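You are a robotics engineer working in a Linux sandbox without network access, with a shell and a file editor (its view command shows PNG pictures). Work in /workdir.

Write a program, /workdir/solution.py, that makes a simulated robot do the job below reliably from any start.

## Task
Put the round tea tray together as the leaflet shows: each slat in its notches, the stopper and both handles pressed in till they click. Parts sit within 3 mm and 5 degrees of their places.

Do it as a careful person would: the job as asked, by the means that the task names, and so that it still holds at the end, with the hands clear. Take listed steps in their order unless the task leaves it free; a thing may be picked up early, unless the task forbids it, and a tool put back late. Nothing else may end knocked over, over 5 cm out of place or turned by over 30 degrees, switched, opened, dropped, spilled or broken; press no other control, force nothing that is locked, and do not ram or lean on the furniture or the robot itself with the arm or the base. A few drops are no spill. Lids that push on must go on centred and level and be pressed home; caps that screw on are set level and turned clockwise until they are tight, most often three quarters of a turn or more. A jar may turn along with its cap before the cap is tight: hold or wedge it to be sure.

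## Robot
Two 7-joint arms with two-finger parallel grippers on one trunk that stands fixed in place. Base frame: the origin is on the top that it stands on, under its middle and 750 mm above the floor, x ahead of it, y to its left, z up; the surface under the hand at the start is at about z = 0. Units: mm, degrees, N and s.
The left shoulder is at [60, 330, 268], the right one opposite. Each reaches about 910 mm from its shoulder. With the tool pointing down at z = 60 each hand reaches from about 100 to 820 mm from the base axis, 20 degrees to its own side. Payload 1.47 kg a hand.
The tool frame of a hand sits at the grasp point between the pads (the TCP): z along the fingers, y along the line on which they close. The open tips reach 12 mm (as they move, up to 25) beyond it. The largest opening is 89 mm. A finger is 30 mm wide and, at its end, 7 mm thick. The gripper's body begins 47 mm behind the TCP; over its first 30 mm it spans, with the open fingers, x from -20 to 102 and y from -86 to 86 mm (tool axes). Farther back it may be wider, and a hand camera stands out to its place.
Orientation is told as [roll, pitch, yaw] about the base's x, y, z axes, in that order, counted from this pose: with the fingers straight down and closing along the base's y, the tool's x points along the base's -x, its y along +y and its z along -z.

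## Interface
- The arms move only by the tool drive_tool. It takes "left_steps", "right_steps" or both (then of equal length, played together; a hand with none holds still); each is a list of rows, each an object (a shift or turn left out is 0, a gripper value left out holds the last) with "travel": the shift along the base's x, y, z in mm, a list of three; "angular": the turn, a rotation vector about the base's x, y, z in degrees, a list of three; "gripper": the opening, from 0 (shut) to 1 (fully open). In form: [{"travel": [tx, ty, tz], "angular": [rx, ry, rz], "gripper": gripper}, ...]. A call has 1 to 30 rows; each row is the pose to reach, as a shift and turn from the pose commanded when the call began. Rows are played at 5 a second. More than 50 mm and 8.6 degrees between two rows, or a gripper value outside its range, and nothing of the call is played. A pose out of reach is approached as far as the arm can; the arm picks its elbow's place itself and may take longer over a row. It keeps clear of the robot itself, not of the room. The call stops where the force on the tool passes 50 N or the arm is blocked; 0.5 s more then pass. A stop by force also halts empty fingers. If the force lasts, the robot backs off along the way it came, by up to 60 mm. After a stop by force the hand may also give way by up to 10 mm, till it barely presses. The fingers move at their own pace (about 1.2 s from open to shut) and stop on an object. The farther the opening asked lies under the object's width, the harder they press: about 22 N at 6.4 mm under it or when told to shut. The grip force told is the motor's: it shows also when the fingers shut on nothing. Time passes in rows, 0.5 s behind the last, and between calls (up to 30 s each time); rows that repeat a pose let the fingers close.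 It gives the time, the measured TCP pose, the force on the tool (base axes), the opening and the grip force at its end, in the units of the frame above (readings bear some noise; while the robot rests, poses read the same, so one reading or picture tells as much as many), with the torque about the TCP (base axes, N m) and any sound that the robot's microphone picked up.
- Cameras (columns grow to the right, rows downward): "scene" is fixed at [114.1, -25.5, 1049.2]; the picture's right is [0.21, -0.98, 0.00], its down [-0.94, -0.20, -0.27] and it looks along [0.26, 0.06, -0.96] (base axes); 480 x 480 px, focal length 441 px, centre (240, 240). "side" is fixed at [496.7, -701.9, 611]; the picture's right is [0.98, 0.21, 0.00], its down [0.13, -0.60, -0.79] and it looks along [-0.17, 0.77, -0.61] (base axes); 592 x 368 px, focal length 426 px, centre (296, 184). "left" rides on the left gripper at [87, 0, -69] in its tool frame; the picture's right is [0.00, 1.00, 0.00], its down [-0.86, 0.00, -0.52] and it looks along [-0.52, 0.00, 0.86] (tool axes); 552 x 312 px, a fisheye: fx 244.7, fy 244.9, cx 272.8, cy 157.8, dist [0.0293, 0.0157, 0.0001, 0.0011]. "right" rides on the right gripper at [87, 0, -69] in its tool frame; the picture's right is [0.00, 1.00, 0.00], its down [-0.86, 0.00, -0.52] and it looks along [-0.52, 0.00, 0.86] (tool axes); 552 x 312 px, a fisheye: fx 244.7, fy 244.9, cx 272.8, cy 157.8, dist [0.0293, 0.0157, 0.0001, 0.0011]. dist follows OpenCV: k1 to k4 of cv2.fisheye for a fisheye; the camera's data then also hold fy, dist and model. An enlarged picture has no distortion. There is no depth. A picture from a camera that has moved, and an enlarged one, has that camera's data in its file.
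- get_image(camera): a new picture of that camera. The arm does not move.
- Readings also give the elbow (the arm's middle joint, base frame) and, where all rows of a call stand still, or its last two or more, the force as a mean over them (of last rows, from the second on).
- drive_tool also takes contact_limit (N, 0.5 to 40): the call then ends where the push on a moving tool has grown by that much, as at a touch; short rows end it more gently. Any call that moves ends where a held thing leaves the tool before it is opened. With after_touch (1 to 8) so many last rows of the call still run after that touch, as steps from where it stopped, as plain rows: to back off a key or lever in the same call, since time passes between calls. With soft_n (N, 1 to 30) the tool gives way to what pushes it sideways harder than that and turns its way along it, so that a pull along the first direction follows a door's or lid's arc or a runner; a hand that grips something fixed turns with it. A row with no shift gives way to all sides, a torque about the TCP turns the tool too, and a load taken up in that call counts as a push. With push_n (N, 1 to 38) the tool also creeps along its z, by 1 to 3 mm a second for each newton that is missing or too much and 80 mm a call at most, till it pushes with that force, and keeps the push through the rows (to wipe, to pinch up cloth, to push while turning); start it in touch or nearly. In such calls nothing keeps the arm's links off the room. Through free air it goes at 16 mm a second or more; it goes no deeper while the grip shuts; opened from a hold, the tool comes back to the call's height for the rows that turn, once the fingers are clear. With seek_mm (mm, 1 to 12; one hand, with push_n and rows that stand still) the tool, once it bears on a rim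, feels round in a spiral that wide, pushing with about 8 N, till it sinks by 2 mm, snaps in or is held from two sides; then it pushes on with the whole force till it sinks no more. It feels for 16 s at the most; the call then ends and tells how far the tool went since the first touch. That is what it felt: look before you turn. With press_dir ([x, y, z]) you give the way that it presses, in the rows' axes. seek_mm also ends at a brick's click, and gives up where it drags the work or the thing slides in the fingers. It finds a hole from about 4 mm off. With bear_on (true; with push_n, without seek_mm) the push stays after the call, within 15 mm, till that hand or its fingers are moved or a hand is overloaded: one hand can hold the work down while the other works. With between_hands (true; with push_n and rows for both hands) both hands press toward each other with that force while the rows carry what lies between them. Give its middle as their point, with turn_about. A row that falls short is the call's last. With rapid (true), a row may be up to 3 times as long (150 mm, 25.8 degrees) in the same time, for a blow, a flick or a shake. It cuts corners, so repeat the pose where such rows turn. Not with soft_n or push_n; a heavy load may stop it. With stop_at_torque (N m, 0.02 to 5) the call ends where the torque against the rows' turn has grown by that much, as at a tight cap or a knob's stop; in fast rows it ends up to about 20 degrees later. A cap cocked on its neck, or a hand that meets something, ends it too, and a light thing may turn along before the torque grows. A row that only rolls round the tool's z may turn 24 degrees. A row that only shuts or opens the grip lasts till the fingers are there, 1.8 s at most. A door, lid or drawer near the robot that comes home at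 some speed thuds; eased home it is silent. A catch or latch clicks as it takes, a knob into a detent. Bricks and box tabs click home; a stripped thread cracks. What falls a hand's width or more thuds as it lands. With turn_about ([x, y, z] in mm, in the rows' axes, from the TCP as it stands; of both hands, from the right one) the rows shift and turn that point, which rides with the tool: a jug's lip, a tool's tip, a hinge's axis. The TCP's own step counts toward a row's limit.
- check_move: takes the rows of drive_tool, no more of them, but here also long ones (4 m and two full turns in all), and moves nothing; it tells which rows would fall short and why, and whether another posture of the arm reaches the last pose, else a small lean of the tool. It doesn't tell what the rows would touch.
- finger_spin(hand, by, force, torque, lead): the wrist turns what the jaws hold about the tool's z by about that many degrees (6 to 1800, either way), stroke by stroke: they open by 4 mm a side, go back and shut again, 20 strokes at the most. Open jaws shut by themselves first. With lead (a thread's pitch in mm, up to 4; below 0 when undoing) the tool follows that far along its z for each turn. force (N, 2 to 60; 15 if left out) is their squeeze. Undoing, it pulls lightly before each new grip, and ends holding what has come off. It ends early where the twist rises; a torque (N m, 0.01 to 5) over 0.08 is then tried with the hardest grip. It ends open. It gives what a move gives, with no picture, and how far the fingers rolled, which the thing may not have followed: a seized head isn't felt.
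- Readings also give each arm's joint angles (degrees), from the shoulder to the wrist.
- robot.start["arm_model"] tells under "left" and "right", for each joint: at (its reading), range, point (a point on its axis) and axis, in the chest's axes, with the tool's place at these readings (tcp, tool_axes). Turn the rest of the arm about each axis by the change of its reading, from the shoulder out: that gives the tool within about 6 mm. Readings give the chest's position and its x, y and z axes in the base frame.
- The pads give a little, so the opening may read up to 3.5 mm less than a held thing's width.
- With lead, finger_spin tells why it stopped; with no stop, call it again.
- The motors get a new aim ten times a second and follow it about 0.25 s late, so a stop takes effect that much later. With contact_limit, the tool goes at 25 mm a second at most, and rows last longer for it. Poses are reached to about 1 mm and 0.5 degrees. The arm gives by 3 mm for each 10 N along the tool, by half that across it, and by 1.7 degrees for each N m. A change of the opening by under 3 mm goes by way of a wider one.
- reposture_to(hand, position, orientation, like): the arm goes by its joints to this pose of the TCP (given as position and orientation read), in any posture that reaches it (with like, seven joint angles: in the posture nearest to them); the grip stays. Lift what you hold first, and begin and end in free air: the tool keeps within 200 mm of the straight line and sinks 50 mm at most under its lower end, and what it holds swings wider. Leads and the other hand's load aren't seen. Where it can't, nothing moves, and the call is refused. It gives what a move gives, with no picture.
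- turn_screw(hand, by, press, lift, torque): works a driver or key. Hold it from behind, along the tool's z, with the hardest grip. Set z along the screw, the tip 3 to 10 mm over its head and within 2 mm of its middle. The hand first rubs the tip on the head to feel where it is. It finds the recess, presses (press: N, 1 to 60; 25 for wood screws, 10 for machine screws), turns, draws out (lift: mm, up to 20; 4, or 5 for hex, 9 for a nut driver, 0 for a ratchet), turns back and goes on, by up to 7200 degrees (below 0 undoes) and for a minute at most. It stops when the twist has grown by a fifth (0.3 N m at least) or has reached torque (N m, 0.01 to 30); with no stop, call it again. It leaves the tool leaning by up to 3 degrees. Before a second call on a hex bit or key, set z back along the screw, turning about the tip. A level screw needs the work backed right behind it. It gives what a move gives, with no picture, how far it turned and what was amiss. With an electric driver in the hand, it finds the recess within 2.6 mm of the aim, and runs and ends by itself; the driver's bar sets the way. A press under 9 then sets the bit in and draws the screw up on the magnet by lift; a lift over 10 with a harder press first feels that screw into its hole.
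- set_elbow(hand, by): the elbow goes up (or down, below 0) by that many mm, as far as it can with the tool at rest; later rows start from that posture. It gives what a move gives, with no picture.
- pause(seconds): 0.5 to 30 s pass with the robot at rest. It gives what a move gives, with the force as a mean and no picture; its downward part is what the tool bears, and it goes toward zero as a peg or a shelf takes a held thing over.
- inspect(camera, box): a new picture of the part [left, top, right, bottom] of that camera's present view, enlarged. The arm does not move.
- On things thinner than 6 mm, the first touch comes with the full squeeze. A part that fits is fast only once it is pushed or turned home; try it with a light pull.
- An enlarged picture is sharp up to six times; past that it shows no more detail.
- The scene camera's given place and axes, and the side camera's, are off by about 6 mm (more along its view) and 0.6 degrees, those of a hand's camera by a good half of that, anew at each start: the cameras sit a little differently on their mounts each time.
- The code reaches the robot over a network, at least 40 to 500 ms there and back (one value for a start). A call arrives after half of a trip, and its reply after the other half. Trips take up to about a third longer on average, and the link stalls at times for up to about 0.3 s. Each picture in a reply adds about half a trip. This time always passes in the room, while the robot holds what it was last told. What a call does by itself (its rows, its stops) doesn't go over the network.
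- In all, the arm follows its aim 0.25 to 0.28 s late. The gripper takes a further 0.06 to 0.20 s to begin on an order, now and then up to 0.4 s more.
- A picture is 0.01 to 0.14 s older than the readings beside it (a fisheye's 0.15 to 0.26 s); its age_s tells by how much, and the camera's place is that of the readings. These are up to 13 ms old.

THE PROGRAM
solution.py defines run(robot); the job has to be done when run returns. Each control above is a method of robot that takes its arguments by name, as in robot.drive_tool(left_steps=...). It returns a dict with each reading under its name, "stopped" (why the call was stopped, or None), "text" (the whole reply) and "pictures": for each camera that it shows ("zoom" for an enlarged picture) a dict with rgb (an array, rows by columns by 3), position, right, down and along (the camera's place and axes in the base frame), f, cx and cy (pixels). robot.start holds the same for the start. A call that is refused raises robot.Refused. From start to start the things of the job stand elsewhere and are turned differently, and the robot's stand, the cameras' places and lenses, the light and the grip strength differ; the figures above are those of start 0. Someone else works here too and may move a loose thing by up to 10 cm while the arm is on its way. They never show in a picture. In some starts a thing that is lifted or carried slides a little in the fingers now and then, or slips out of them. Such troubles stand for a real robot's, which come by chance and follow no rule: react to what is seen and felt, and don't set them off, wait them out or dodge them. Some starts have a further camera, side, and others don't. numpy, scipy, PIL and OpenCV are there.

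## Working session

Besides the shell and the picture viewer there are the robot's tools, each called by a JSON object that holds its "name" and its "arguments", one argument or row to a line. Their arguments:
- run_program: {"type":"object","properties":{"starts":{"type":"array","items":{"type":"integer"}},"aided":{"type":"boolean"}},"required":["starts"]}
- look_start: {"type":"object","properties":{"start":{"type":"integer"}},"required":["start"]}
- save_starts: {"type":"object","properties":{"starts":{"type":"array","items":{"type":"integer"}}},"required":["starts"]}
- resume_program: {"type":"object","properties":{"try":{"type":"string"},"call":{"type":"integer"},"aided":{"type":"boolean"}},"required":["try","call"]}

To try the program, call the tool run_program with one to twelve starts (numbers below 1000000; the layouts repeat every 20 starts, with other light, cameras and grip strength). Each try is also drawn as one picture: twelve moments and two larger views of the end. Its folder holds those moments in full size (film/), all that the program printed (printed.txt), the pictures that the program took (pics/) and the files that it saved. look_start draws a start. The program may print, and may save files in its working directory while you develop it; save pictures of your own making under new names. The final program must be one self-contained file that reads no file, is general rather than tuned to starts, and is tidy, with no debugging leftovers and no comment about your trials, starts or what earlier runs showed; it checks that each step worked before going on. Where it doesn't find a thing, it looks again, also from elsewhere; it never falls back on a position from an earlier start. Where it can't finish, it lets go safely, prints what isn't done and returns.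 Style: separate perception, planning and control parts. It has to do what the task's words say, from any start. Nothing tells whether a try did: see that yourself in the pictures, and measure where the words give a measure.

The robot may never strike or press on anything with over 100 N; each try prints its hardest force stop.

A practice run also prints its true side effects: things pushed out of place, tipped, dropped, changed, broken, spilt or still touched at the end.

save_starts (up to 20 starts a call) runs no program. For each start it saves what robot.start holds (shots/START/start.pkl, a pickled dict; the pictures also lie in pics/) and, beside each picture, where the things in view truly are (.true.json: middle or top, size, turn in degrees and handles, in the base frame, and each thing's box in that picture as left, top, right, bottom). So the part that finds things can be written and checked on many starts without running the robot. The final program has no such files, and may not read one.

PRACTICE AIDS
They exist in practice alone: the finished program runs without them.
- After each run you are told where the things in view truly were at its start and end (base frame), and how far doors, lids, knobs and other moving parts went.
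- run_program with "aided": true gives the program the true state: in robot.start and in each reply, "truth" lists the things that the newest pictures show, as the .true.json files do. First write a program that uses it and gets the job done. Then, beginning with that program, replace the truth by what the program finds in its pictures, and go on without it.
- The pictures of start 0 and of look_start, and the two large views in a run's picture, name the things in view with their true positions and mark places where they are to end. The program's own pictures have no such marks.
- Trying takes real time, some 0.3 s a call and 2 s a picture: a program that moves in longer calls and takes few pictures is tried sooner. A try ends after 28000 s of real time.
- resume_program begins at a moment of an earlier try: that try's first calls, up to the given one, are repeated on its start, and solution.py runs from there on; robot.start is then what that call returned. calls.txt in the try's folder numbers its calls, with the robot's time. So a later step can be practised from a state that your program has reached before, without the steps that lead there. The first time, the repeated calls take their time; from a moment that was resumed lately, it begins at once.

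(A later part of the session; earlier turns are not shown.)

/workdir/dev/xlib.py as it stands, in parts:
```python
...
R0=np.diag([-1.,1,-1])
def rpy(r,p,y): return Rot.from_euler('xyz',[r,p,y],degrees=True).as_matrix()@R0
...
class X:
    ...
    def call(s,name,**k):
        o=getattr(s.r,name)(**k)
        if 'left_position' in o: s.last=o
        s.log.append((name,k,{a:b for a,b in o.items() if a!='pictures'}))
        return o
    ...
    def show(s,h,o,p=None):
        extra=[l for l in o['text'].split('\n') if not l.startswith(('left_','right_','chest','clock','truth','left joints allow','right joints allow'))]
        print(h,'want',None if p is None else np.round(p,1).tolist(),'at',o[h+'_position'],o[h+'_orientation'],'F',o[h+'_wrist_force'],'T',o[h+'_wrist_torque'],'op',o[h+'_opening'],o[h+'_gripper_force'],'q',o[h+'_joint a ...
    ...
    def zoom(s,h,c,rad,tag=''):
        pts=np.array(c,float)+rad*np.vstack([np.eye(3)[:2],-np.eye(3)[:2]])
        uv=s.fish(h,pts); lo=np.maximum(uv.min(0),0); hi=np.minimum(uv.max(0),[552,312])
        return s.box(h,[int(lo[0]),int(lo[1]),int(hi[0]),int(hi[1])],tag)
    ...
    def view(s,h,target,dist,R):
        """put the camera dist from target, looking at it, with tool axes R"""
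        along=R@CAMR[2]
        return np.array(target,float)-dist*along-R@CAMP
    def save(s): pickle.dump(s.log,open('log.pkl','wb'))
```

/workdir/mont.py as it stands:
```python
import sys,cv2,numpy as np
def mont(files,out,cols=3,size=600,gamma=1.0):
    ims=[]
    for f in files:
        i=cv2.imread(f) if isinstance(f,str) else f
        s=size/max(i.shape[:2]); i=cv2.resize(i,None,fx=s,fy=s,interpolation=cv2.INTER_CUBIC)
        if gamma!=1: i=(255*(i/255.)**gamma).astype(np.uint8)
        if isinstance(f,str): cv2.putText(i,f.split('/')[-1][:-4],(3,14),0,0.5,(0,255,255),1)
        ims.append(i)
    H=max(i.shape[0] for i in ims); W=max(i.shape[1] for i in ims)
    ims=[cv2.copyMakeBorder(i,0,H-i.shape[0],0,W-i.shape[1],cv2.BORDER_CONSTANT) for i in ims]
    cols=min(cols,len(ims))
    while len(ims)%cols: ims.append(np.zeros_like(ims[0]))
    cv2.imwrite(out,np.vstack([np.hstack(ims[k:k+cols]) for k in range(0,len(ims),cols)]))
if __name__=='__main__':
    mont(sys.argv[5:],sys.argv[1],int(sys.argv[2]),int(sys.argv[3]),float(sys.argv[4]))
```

```bash
cd /workdir; cat > dev/ortho0.py <<'E'
import pickle,numpy as np,sys,cv2
def ortho(p,z=0,xr=(-100,750),yr=(-650,700),s=1.5):
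    X,Y=np.meshgrid(np.arange(xr[1],xr[0],-s),np.arange(yr[1],yr[0],-s),indexing='ij')
    P=np.stack([X,Y,np.full_like(X,z)],-1)-p['position']
    c=P@np.array([p['right'],p['down'],p['along']]).T
    u=p['cx']+p['f']*c[...,0]/c[...,2]; v=p['cy']+p['f']*c[...,1]/c[...,2]
    o=cv2.remap(p['rgb'],u.astype('f4'),v.astype('f4'),cv2.INTER_CUBIC)[...,::-1]
    o=(255*(o/255.)**.7).astype('u1').copy()
    for y in range(-600,700,100): cv2.line(o,(int((yr[1]-y)/s),0),(int((yr[1]-y)/s),8),(0,255,255)); cv2.putText(o,str(y),(int((yr[1]-y)/s)-10,20),0,.4,(0,255,255))
    for x in range(0,750,100): cv2.line(o,(0,int((xr[1]-x)/s)),(8,int((xr[1]-x)/s)),(0,255,255)); cv2.putText(o,str(x),(10,int((xr[1]-x)/s)+4),0,.4,(0,255,255))
    return o
ims=[ortho(pickle.load(open(f'shots/{s}/start.pkl','rb'))['pictures']['scene']) for s in (0,12,3,13)]
cv2.imwrite('pics/m.png',np.vstack([np.hstack(ims[:2]),np.hstack(ims[2:])]))
for s in range(20):
    d=pickle.load(open(f'shots/{s}/start.pkl','rb')); print(s,d['left_elbow'],d['left_joint angles'],d['right_elbow'],d['right_joint angles'])
E
python3 dev/ortho0.py; python3 mont.py pics/m2.png 3 640 0.7 shots/{0,3,7,12,13,19}/pics/000_side.png
```

```text
0 [-22.5, 410.6, 542.4] [39.1, -32.6, -9.4, 128.3, -5.1, 83.9, -148.3] [57.4, -329.2, 566.9] [37.0, -10.1, 2.4, 120.5, 0.4, 69.5, -140.7]
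1 [-37.8, 403.0, 538.5] [30.5, -33.9, -15.4, 129.9, -8.7, 83.2, -161.4] [49.5, -352.2, 564.6] [46.4, -14.2, -7.8, 112.2, -1.9, 81.9, -140.9]
2 [-5.7, 235.1, 541.9] [-42.0, -30.4, 33.2, 135.1, 17.0, 71.9, 161.9] [134.4, -275.9, 548.1] [27.1, 8.1, 12.9, 86.8, -1.8, 85.4, -140.0]
3 [103.8, 93.3, 444.7] [-90.7, -60.2, 47.9, 120.0, 41.7, 104.8, 130.9] [101.4, -303.1, 561.8] [28.0, -0.1, 5.4, 109.9, 0.0, 70.2, -146.6]
4 [-27.8, 396.1, 544.2] [29.8, -31.2, -14.2, 131.9, -7.5, 78.6, -161.0] [57.3, -326.9, 562.4] [35.4, -10.1, 3.9, 120.8, 0.7, 69.3, -141.0]
5 [61.8, 268.8, 558.9] [-60.1, -18.8, 34.1, 126.6, 11.1, 69.5, 148.7] [138.6, -277.4, 550.0] [26.3, 8.0, 14.0, 92.4, -2.0, 79.8, -139.5]
6 [-44.3, 215.9, 521.3] [-41.9, -40.9, 22.4, 128.0, 14.5, 90.7, 155.6] [142.2, -268.9, 549.2] [30.4, 9.7, 10.8, 94.8, -1.9, 75.7, -138.4]
7 [51.4, 304.3, 565.4] [-41.2, -14.9, 13.6, 121.3, 3.6, 73.2, 151.0] [118.9, -262.7, 551.5] [46.7, 6.8, 4.3, 93.6, -0.5, 79.6, -129.0]
8 [35.1, 246.4, 552.7] [-54.2, -25.1, 30.5, 127.4, 12.9, 74.9, 150.5] [100.0, -284.7, 560.0] [42.5, 2.0, 5.1, 104.7, -0.2, 73.2, -132.3]
9 [-52.4, 367.8, 544.6] [20.9, -32.8, 3.4, 127.4, 1.8, 85.3, -156.4] [75.9, -343.9, 565.1] [51.4, -9.6, -22.1, 116.2, -3.8, 72.7, -149.3]
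10 [15.5, 420.5, 549.4] [49.4, -28.0, -26.2, 124.4, -12.1, 81.3, -152.2] [89.1, -309.1, 564.5] [26.3, -3.5, 4.2, 116.6, 0.3, 66.8, -149.6]
11 [18.8, 412.2, 553.0] [45.2, -25.5, -32.0, 126.4, -13.6, 76.0, -160.9] [102.5, -302.2, 559.6] [26.8, -1.0, 5.6, 113.7, 0.1, 67.3, -147.7]
12 [-76.4, 139.6, 453.1] [-49.8, -61.2, 19.1, 146.0, 16.7, 93.6, 140.7] [153.1, -483.0, 505.1] [104.5, -35.9, -89.9, 111.4, -37.9, 72.8, -152.4]
13 [-44.5, 366.1, 544.3] [16.1, -31.9, -4.9, 124.9, -2.6, 86.9, -167.9] [97.3, -305.0, 559.6] [26.3, -1.7, 5.6, 114.1, 0.2, 67.7, -148.2]
14 [10.9, 283.7, 557.9] [-31.8, -23.1, 14.6, 121.8, 5.7, 80.7, 160.7] [62.3, -326.4, 568.4] [36.2, -9.4, 3.8, 115.6, 0.7, 73.8, -140.2]
15 [11.5, 193.6, 530.3] [-55.6, -35.1, 44.9, 134.3, 25.0, 73.7, 156.1] [60.3, -325.6, 563.4] [36.2, -9.3, 3.8, 118.0, 0.6, 71.3, -140.3]
16 [10.3, 217.5, 540.6] [-52.0, -32.1, 34.1, 127.5, 17.6, 80.4, 154.8] [64.8, -323.7, 566.8] [37.0, -9.0, 3.2, 117.2, 0.5, 71.8, -140.0]
17 [-27.8, 363.7, 550.4] [18.8, -28.2, -4.6, 129.6, -2.2, 78.6, -164.8] [141.2, -292.9, 551.6] [11.7, 7.4, 22.4, 89.1, -2.8, 84.0, -145.8]
18 [-27.4, 355.3, 552.5] [15.0, -28.3, -1.7, 129.3, -0.8, 79.0, -166.3] [91.9, -397.5, 553.6] [83.3, -18.5, -50.6, 118.7, -14.8, 73.9, -141.5]
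19 [-23.7, 415.7, 540.7] [36.7, -33.3, -19.1, 126.5, -10.4, 85.4, -158.5] [221.6, -304.5, 517.4] [-2.0, 24.4, 37.4, 84.1, -14.9, 76.5, -143.6]
```

View /workdir/pics/m.png

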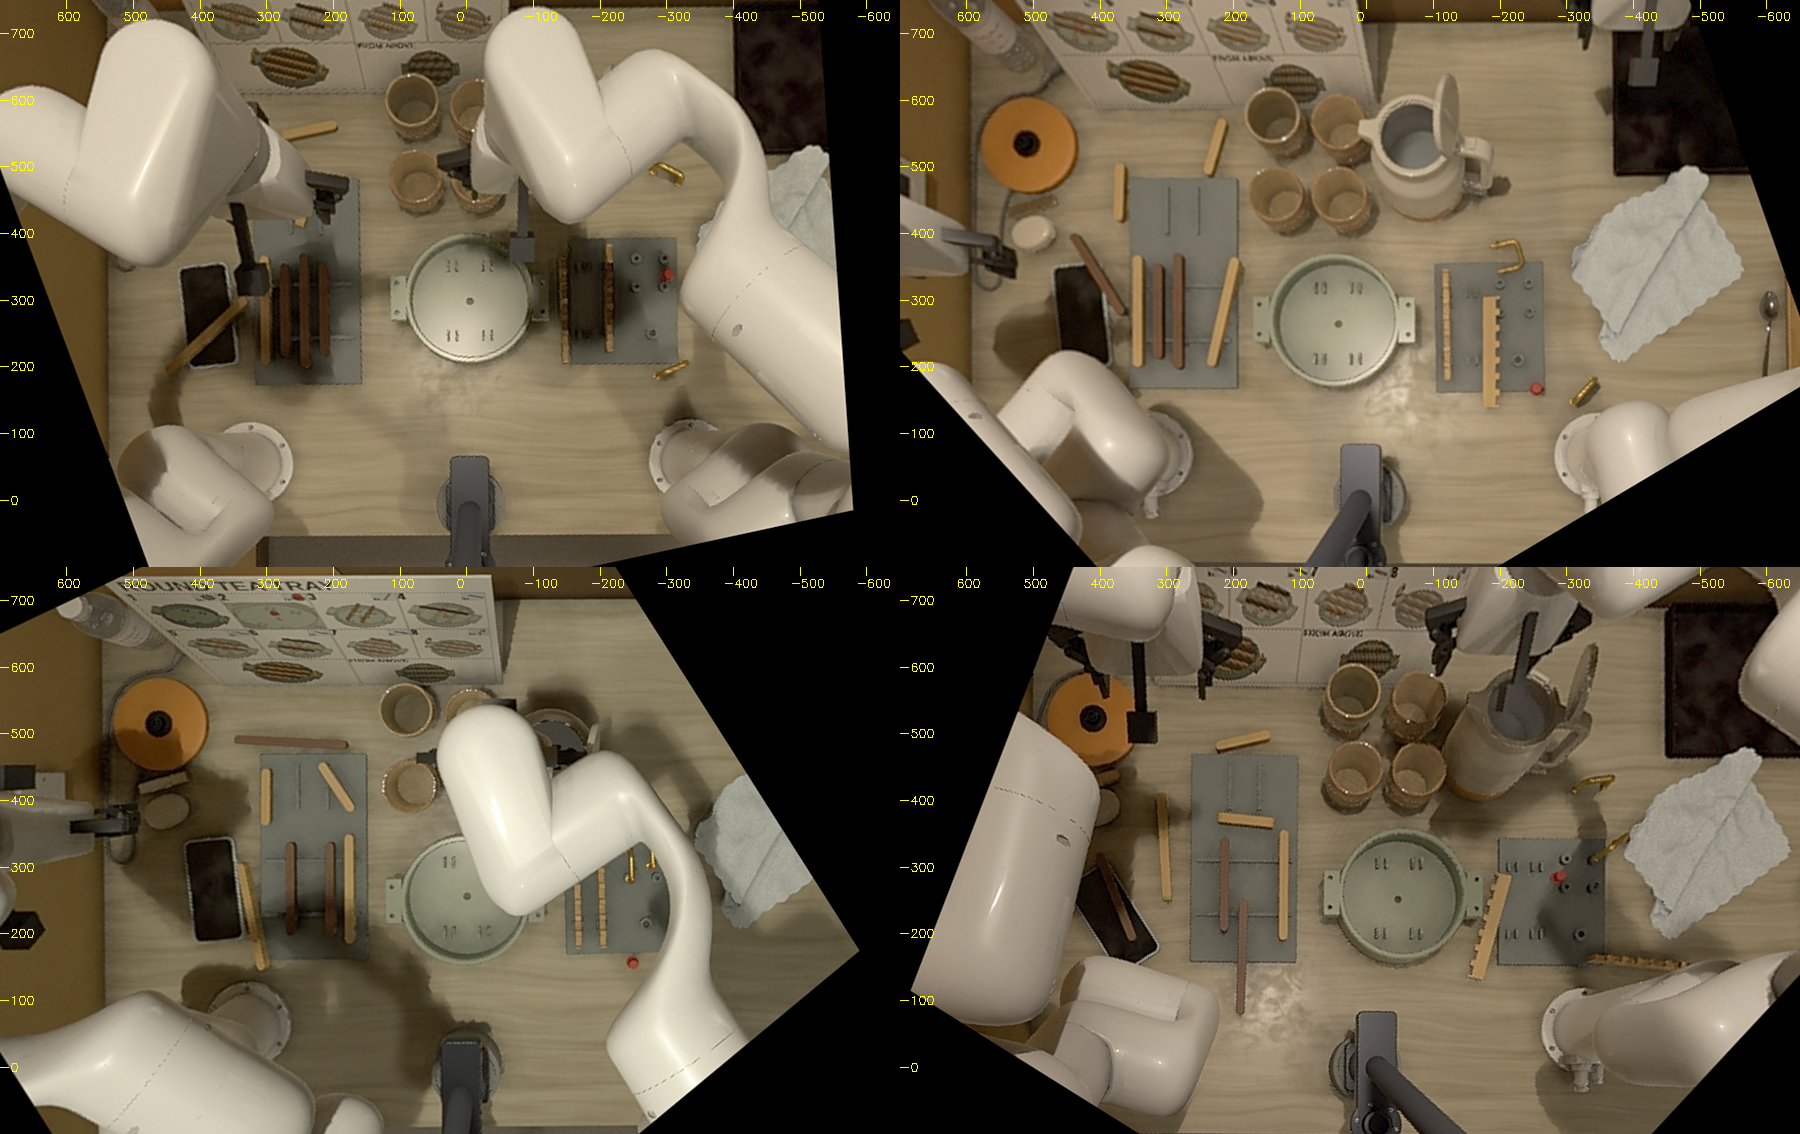

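View /workdir/pics/m2.png

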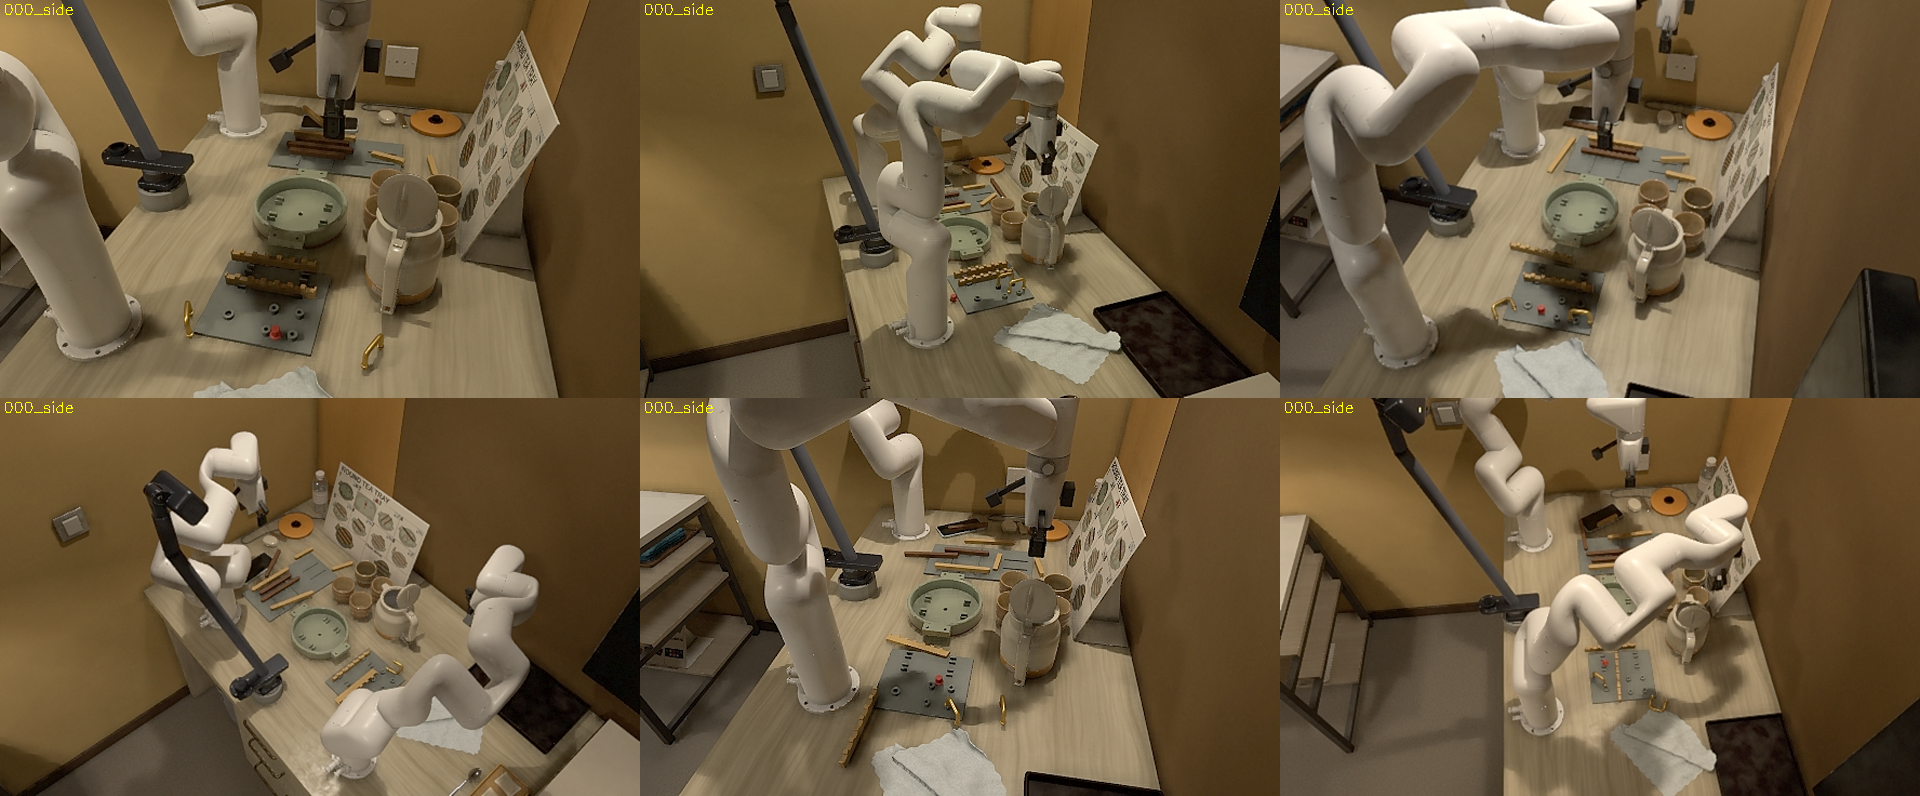

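```bash
cd /workdir; cat >> dev/xlib.py <<'E'

# ---- kinematics
BASE={'left':np.array([60,330,268.]),'right':np.array([60,-330,268.])}
JP=np.array([[0,0,0],[0,0,0],[0,0,293],[52.5,0,293],[-25,0,635.5],[-25,0,635.5],[-101,0,732.5]],float)
TCP0=np.array([-101,0,882.3]); RT0=np.diag([-1.,-1,1])
LIM=np.array([[-175,175],[-116,118],[-175,175],[-3,181],[-175,175],[-95,178],[-175,175]],float)
def axes(h):
    s=-1 if h=='left' else 1
    return np.array([[0,0,s],[0,1,0]]*3+[[0,0,s]],float)
def rod(a,t):
    K=np.array([[0,-a[2],a[1]],[a[2],0,-a[0]],[-a[1],a[0],0]]); return np.eye(3)+np.sin(t)*K+(1-np.cos(t))*K@K
def fk(h,q):
    R=np.eye(3); t=BASE[h].copy(); P=[];A=[]
    for a,p,x in zip(axes(h),JP,np.radians(q)):
        P.append(R@p+t); A.append(R@a); Ri=rod(a,x); t=R@(p-Ri@p)+t; R=R@Ri
    return R@TCP0+t,R@RT0,np.array(P),np.array(A)
def ik(h,p,R,q0,fix3=None):
    q=np.array(q0,float)
    if fix3 is not None: q[2]=fix3
    for it in range(100):
        pf,Rf,P,A=fk(h,q)
        e=np.r_[(p-pf)/200,Rot.from_matrix(R@Rf.T).as_rotvec()]
        if np.abs(e).max()<1e-4: break
        J=np.vstack([np.cross(A,pf-P).T/200,A.T])
        if fix3 is not None: J[:,2]=0
        dq=J.T@np.linalg.solve(J@J.T+1e-3*np.eye(6),e); dq*=min(1,.3/np.abs(dq).max()); q+=np.degrees(dq)
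    q=(q+180)%360-180
    return q,np.abs(e).max()
def planar(h,p,R,j3=0):
    p=np.array(p,float); w=p-R[:,2]*247-BASE[h]; s=-1 if h=='left' else 1
    a=np.degrees(np.arctan2(w[1],w[0])); yaw=np.degrees(np.arctan2(-R[1,0],-R[0,0]))
    return ik(h,p,R,[s*a,-10,0,120,0,70,(-s*(yaw-a))%360-180],j3)
def orient(R): return Rot.from_matrix(R@R0).as_euler('xyz',degrees=True)
def go(x,h,p,R,j3=0):
    q,e=planar(h,p,R,j3); t=x.last['clock']; t1=time.time()
    try:
        o=x.call('reposture_to',hand=h,position=[float(v) for v in p],orientation=orient(R).tolist(),like=q.tolist())
    except Exception as ex:
        print('REFUSED',h,np.round(p),np.round(q),ex); return False
    print('go like',np.round(q,1).tolist(),'dt',round(o['clock']-t,1),round(time.time()-t1,1),end=' '); x.show(h,o,p); return True
E
cat > build_x.sh <<'E'
#!/bin/bash
cat /workdir/dev/xlib.py "$1" > /workdir/solution.py
E
chmod +x build_x.sh
cat > /tmp/t.py <<'E'
def run(robot):
    x=X(robot); t0=time.time()
    def look(h,T,dist,R,rad,tag,j3=0):
        if go(x,h,x.view(h,T,dist,R),R,j3):
            x.call('pause',seconds=.5); x.zoom(h,T,rad,tag)
    go(x,'left',[350,300,250],rpy(0,0,90))
    T=[338,-294,19]
    look('right',T,170,rpy(0,20,180),22,'stopper')
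    look('right',T,170,rpy(0,-35,180),22,'stopper')
    T=[487,-295,22]
    look('right',T,200,rpy(0,-30,-26),36,'handle')
    look('right',T,200,rpy(0,-20,-116),36,'handle')
    T=[302,-206,20]
    look('right',T,220,rpy(0,-30,90),90,'bearer')
    x.zoom('right',[352,-206,20],35,'bearer'); x.zoom('right',[302,-206,20],35,'bearer')
    look('right',T,220,rpy(0,25,90),90,'bearer')
    x.zoom('right',[352,-206,20],35,'bearer')
    go(x,'right',[300,-200,250],rpy(0,0,-90))
    look('right',[302,0,10],230,rpy(0,0,-90),30,'tubc')
    x.zoom('right',[302+50,-26,10],30,'guide'); x.zoom('right',[302,-102,35],40,'ear')
    look('right',[302,-102,30],200,rpy(0,-20,0),45,'ear')
    go(x,'right',[300,-300,250],rpy(0,0,-90))
    T=[454,242,15]
    look('left',T,190,rpy(0,20,90),48,'slat')
    look('left',T,190,rpy(0,-25,75),48,'slat')
    T=[560,239,7]
    look('left',T,230,rpy(0,-10,10),48,'slat')
    T=[288,245,20]
    look('left',T,220,rpy(0,-20,90),95,'rack')
    x.zoom('left',[350,245,20],40,'rack')
    print(time.time()-t0)
    x.save()
E
./build_x.sh /tmp/t.py; python3 - <<'E'
import sys; sys.path.insert(0,'/workdir/dev')
from xlib import *
print(fk('left',[39.1, -32.6, -9.4, 128.3, -5.1, 83.9, -148.3])[:2], planar('left',[341.9,191.1,336.3],rpy(0,0,0)),planar('right',[387.1, -59.6, 271.4],rpy(0,0,0)))
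E
```

```text
(array([342.05598534, 191.30498381, 336.84900564]), array([[-9.99999155e-01, -4.82629201e-05,  1.29898034e-03],
       [-4.86801060e-05,  9.99999947e-01, -3.21134447e-04],
       [-1.29896477e-03, -3.21197410e-04, -9.99999105e-01]])) (array([  26.23075485,  -32.00126074,    0.        ,  128.40810694,
          0.        ,   83.5924415 , -153.76924515]), np.float64(2.718197478230877e-05)) (array([  39.57912724,  -10.07179676,    0.        ,  120.58937107,
          0.        ,   69.48371181, -140.42087276]), np.float64(4.8756691909943584e-05))
```

```bash
cd /workdir; sed -i 's/rpy(0,-20,-116)/rpy(0,-20,64)/' /tmp/t.py; ./build_x.sh /tmp/t.py
```

```text
(no output)
```

{"name": "run_program", "arguments": {
  "starts": [0],
  "aided": true
}}

```text
start 0: the program ran to its end; ended at 75 s after 45 calls; force stops 0; side effects: kettle was pushed out of place; picture: runs/004_start0/film.png
truly, at the start (base frame, mm): longest dark slat middle [288.0, 245.0, 20.0], turned 0.0 degrees; long pale slat middle [251.0, 391.0, 17.0], turned 133.0 degrees; long pale slat middle [288.0, 303.0, 20.0], turned 0.0 degrees; short dark slat middle [289.0, 216.0, 20.0], turned 0.0 degrees; short dark slat middle [288.0, 274.0, 20.0], turned 0.0 degrees; short pale slat middle [454.0, 242.0, 15.0], turned -15.0 degrees; short pale slat middle [560.0, 239.0, 7.0], turned -78.0 degrees; notched bearer middle [287.0, -140.0, 12.0], turned -179.0 degrees; notched bearer middle [302.0, -206.0, 20.0], turned 0.0 degrees; brass handle middle [487.0, -295.0, 22.0], turned -26.0 degrees; brass handle middle [198.0, -299.0, 22.0], turned -156.0 degrees; red drain stopper middle [338.0, -294.0, 19.0], turned -90.0 degrees; kettle lid middle [506.0, -172.0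, 207.0], turned to 80.0 degrees (shut 0.0, open 80.0); kettle lid button middle [502.0, -195.0, 148.0], slid to -0.0 (shut 0.0, open 3.0); stoneware cup middle [468.0, -13.0, 35.0], turned 111.0 degrees; electric kettle middle [511.0, -140.0, 74.0], turned -99.0 degrees
truly, at the end (base frame, mm): longest dark slat middle [288.0, 245.0, 20.0], turned 0.0 degrees; long pale slat middle [251.0, 391.0, 17.0], turned 133.0 degrees; long pale slat middle [288.0, 303.0, 20.0], turned 0.0 degrees; short dark slat middle [289.0, 216.0, 20.0], turned 0.0 degrees; short dark slat middle [288.0, 274.0, 20.0], turned 0.0 degrees; short pale slat middle [454.0, 242.0, 15.0], turned -15.0 degrees; short pale slat middle [560.0, 239.0, 7.0], turned -78.0 degrees; notched bearer middle [287.0, -140.0, 12.0], turned -179.0 degrees; notched bearer middle [302.0, -206.0, 20.0], turned 0.0 degrees; brass handle middle [487.0, -295.0, 22.0], turned -26.0 degrees; brass handle middle [198.0, -299.0, 22.0], turned -156.0 degrees; red drain stopper middle [338.0, -294.0, 19.0], turned -90.0 degrees; slat board middle [333.0, 245.0, 7.0], turned -90.0 degrees; stoneware tub middle [302.0, 0.0, 21.0], turned -90.0 degrees; stoneware cup middle [464.0, 109.0, 35.0], turned 41.0 degrees; mobile phone middle [283.0, 394.0, 5.0], turned -84.0 degrees
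truly, parts that move: kettle lid turns from 0 (shut) to 80 (open) degrees: 80 at the start, 80 to 80 on the way, 80 at the end; kettle lid button slides from 0 (shut) to 3 (open) mm: -0 at the start, -0 to -0 on the way, -0 at the end; kettle switch turns from 0 (shut) to 14 (open) degrees: 0 at the start, 0 to 0 on the way, 0 at the end; earbud case lid turns from 0 (shut) to 100 (open) degrees: -0 at the start, -0 to -0 on the way, -0 at the end
, 82.2] None []
go like [-13.1, -30.0, 0.0, 167.8, 36.2, 55.6, 52.5] dt 2.5 1.9 right want [302.0, -288.9, 109.8] at [301.4, -288.8, 109.6] [-0.1, -30.0, 89.8] F [-0.4, -0.4, -1.1] T [-0.01, -0.01, 0.02] op 88.9 0.0 q [-12.9, -30.4, -0.2, 168.1, 36.2, 55.4, 52.8] None []
go like [44.8, -14.8, 0.0, 147.5, -19.0, 66.7, 145.4] dt 5.1 3.1 right want [302.0, -180.0, 139.4] at [301.7, -179.6, 139.5] [0.2, 25.2, 89.9] F [-0.1, -0.8, 0.3] T [0.0, 0.0, 0.01] op 88.9 0.1 q [44.1, -14.5, 0.7, 147.1, -18.7, 67.0, 145.3] None []
go like [28.4, -41.1, 0.0, 148.2, 0.0, 72.9, -61.6] dt 6.6 4.7 right want [300, -200, 250] at [300.0, -199.2, 250.5] [0.1, -0.2, -89.9] F [1.3, -0.2, -0.4] T [-0.02, 0.0, 0.01] op 88.9 0.1 q [28.8, -41.0, -0.1, 148.0, -0.3, 73.0, -61.2] None []
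go like [56.2, 0.6, 0.0, 132.2, 0.0, 47.2, -33.8] dt 1.9 2.3 right want [302.0, 32.1, 137.8] at [302.0, 31.7, 137.1] [-0.2, -0.2, -90.0] F [0.7, 0.3, 0.0] T [0.0, 0.0, 0.0] op 88.9 0.0 q [53.7, 0.8, 2.5, 132.0, 0.0, 47.5, -33.8] None []
go like [57.9, -32.0, 0.0, 168.7, -29.5, 36.0, -99.1] dt 4.4 3.1 right want [251.5, -102.0, 120.3] at [251.5, -102.0, 120.8] [0.1, -19.8, 0.0] F [0.0, 0.2, -0.3] T [0.0, 0.02, 0.05] op 88.9 0.1 q [58.1, -32.1, -0.3, 168.7, -29.3, 36.1, -99.4] None []
go like [7.1, -48.7, 0.0, 152.1, 0.0, 76.6, -82.9] dt 2.9 2.9 right want [300, -300, 250] at [300.0, -300.1, 250.0] [0.2, 0.2, -90.0] F [-1.0, -0.2, 0.5] T [0.03, -0.03, 0.01] op 88.9 0.1 q [7.3, -48.9, -0.3, 152.2, 0.0, 76.4, -82.9] None []
go like [1.4, -1.5, 0.0, 141.8, 30.0, 43.2, -111.2] dt 1.9 2.7 left want [454.0, 263.3, 106.8] at [453.7, 263.6, 106.3] [0.5, 20.2, 90.1] F [0.0, 0.7, 0.6] T [-0.01, -0.01, -0.01] op 89.1 0.1 q [2.9, -1.2, -1.7, 141.5, 29.9, 43.7, -111.2] None []
go like [30.4, 5.4, 0.0, 135.4, -31.7, 50.9, -51.8] dt 3.1 3.3 left want [441.1, 193.9, 95.0] at [441.5, 193.4, 95.2] [0.0, -25.2, 75.1] F [0.1, 0.7, -0.1] T [0.0, -0.01, 0.02] op 89.1 0.2 q [29.6, 5.6, 0.9, 135.2, -31.9, 51.2, -51.5] None []
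go like [13.8, 0.8, 0.0, 137.0, -7.3, 33.3, -150.4] dt 3.8 4.4 left want [507.0, 229.7, 127.3] at [506.9, 230.2, 127.9] [0.2, -9.9, 10.1] F [-0.6, 0.5, 0.2] T [0.0, 0.0, -0.02] op 89.1 0.0 q [16.7, 0.8, -2.9, 136.8, -7.5, 33.7, -150.1] None []
go like [44.1, -18.3, 0.0, 153.2, -16.4, 60.3, -35.9] dt 4.0 4.7 left want [288.0, 178.9, 122.8] at [287.6, 179.2, 122.2] [0.0, -20.2, 90.0] F [-0.6, 0.2, 0.7] T [-0.01, 0.0, -0.01] op 89.1 0.2 q [43.8, -18.2, 0.4, 153.2, -16.4, 60.3, -35.8] None []
108.04917550086975
```

```bash
cd /workdir; d=$(ls -d runs/* | tail -1); cut -c1-330 $d/printed.txt | sed 's/ F \[.*op / op /'; python3 mont.py pics/m.png 4 500 0.65 $(ls $d/pics/*_zoom.png | head -12); python3 mont.py pics/m2.png 3 552 0.65 $(ls $d/pics/*_zoom.png | tail -n +13)
```

```text
go like [5.9, -36.8, 0.0, 145.7, 0.0, 71.2, -84.1] dt 2.2 1.8 left want [350, 300, 250] at [349.8, 300.2, 250.6] [0.2, 0.0, 90.2] op 89.1 0.0 q [6.2, -36.7, -0.3, 145.5, -0.1, 71.4, -83.8] None []
go like [8.9, -48.9, 0.0, -173.2, -7.9, 22.6, 15.6] dt 3.9 3.8 right want [312.8, -294.0, 91.2] at [312.2, -294.0, 91.0] [0.1, 20.2, -179.9] op 88.9 0.0 q [48.2, -19.6, -19.1, 162.0, 137.8, -24.3, -113.8] None []
go like [4.5, 14.3, 0.0, 125.6, 2.7, 75.0, 3.0] dt 4.6 5.1 right want [382.7, -294.0, 81.0] at [383.0, -294.3, 81.3] [-0.2, -34.9, -179.7] op 88.9 0.0 q [5.5, 14.3, -1.0, 125.5, 2.9, 75.1, 2.5] None []
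go like [11.3, -13.2, 0.0, 160.1, -65.2, 19.5, -82.7] dt 3.5 2.7 right want [428.2, -266.3, 102.2] at [428.6, -266.2, 102.3] [-0.2, -30.0, -25.6] op 88.9 0.1 q [9.2, -13.2, 2.0, 160.1, -64.7, 19.0, -83.4] None []
go like [-8.3, -4.2, 0.0, 144.9, 32.4, 37.5, 82.1] dt 5.1 4.4 right want [464.9, -340.4, 112.3] at [464.6, -340.8, 112.2] [-0.1, -19.9, 64.1] op 88.9 0.2 q [-4.8, -4.2, -3.5, 145.1, 32.0, 37.2, 82.2] None []
go like [-13.1, -30.0, 0.0, 167.8, 36.2, 55.6, 52.5] dt 2.5 1.9 right want [302.0, -288.9, 109.8] at [301.4, -288.8, 109.6] [-0.1, -30.0, 89.8] op 88.9 0.0 q [-12.9, -30.4, -0.2, 168.1, 36.2, 55.4, 52.8] None []
go like [44.8, -14.8, 0.0, 147.5, -19.0, 66.7, 145.4] dt 5.1 3.1 right want [302.0, -180.0, 139.4] at [301.7, -179.6, 139.5] [0.2, 25.2, 89.9] op 88.9 0.1 q [44.1, -14.5, 0.7, 147.1, -18.7, 67.0, 145.3] None []
go like [28.4, -41.1, 0.0, 148.2, 0.0, 72.9, -61.6] dt 6.6 4.7 right want [300, -200, 250] at [300.0, -199.2, 250.5] [0.1, -0.2, -89.9] op 88.9 0.1 q [28.8, -41.0, -0.1, 148.0, -0.3, 73.0, -61.2] None []
go like [56.2, 0.6, 0.0, 132.2, 0.0, 47.2, -33.8] dt 1.9 2.3 right want [302.0, 32.1, 137.8] at [302.0, 31.7, 137.1] [-0.2, -0.2, -90.0] op 88.9 0.0 q [53.7, 0.8, 2.5, 132.0, 0.0, 47.5, -33.8] None []
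go like [57.9, -32.0, 0.0, 168.7, -29.5, 36.0, -99.1] dt 4.4 3.1 right want [251.5, -102.0, 120.3] at [251.5, -102.0, 120.8] [0.1, -19.8, 0.0] op 88.9 0.1 q [58.1, -32.1, -0.3, 168.7, -29.3, 36.1, -99.4] None []
go like [7.1, -48.7, 0.0, 152.1, 0.0, 76.6, -82.9] dt 2.9 2.9 right want [300, -300, 250] at [300.0, -300.1, 250.0] [0.2, 0.2, -90.0] op 88.9 0.1 q [7.3, -48.9, -0.3, 152.2, 0.0, 76.4, -82.9] None []
go like [1.4, -1.5, 0.0, 141.8, 30.0, 43.2, -111.2] dt 1.9 2.7 left want [454.0, 263.3, 106.8] at [453.7, 263.6, 106.3] [0.5, 20.2, 90.1] op 89.1 0.1 q [2.9, -1.2, -1.7, 141.5, 29.9, 43.7, -111.2] None []
go like [30.4, 5.4, 0.0, 135.4, -31.7, 50.9, -51.8] dt 3.1 3.3 left want [441.1, 193.9, 95.0] at [441.5, 193.4, 95.2] [0.0, -25.2, 75.1] op 89.1 0.2 q [29.6, 5.6, 0.9, 135.2, -31.9, 51.2, -51.5] None []
go like [13.8, 0.8, 0.0, 137.0, -7.3, 33.3, -150.4] dt 3.8 4.4 left want [507.0, 229.7, 127.3] at [506.9, 230.2, 127.9] [0.2, -9.9, 10.1] op 89.1 0.0 q [16.7, 0.8, -2.9, 136.8, -7.5, 33.7, -150.1] None []
go like [44.1, -18.3, 0.0, 153.2, -16.4, 60.3, -35.9] dt 4.0 4.7 left want [288.0, 178.9, 122.8] at [287.6, 179.2, 122.2] [0.0, -20.2, 90.0] op 89.1 0.2 q [43.8, -18.2, 0.4, 153.2, -16.4, 60.3, -35.8] None []
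108.04917550086975
```

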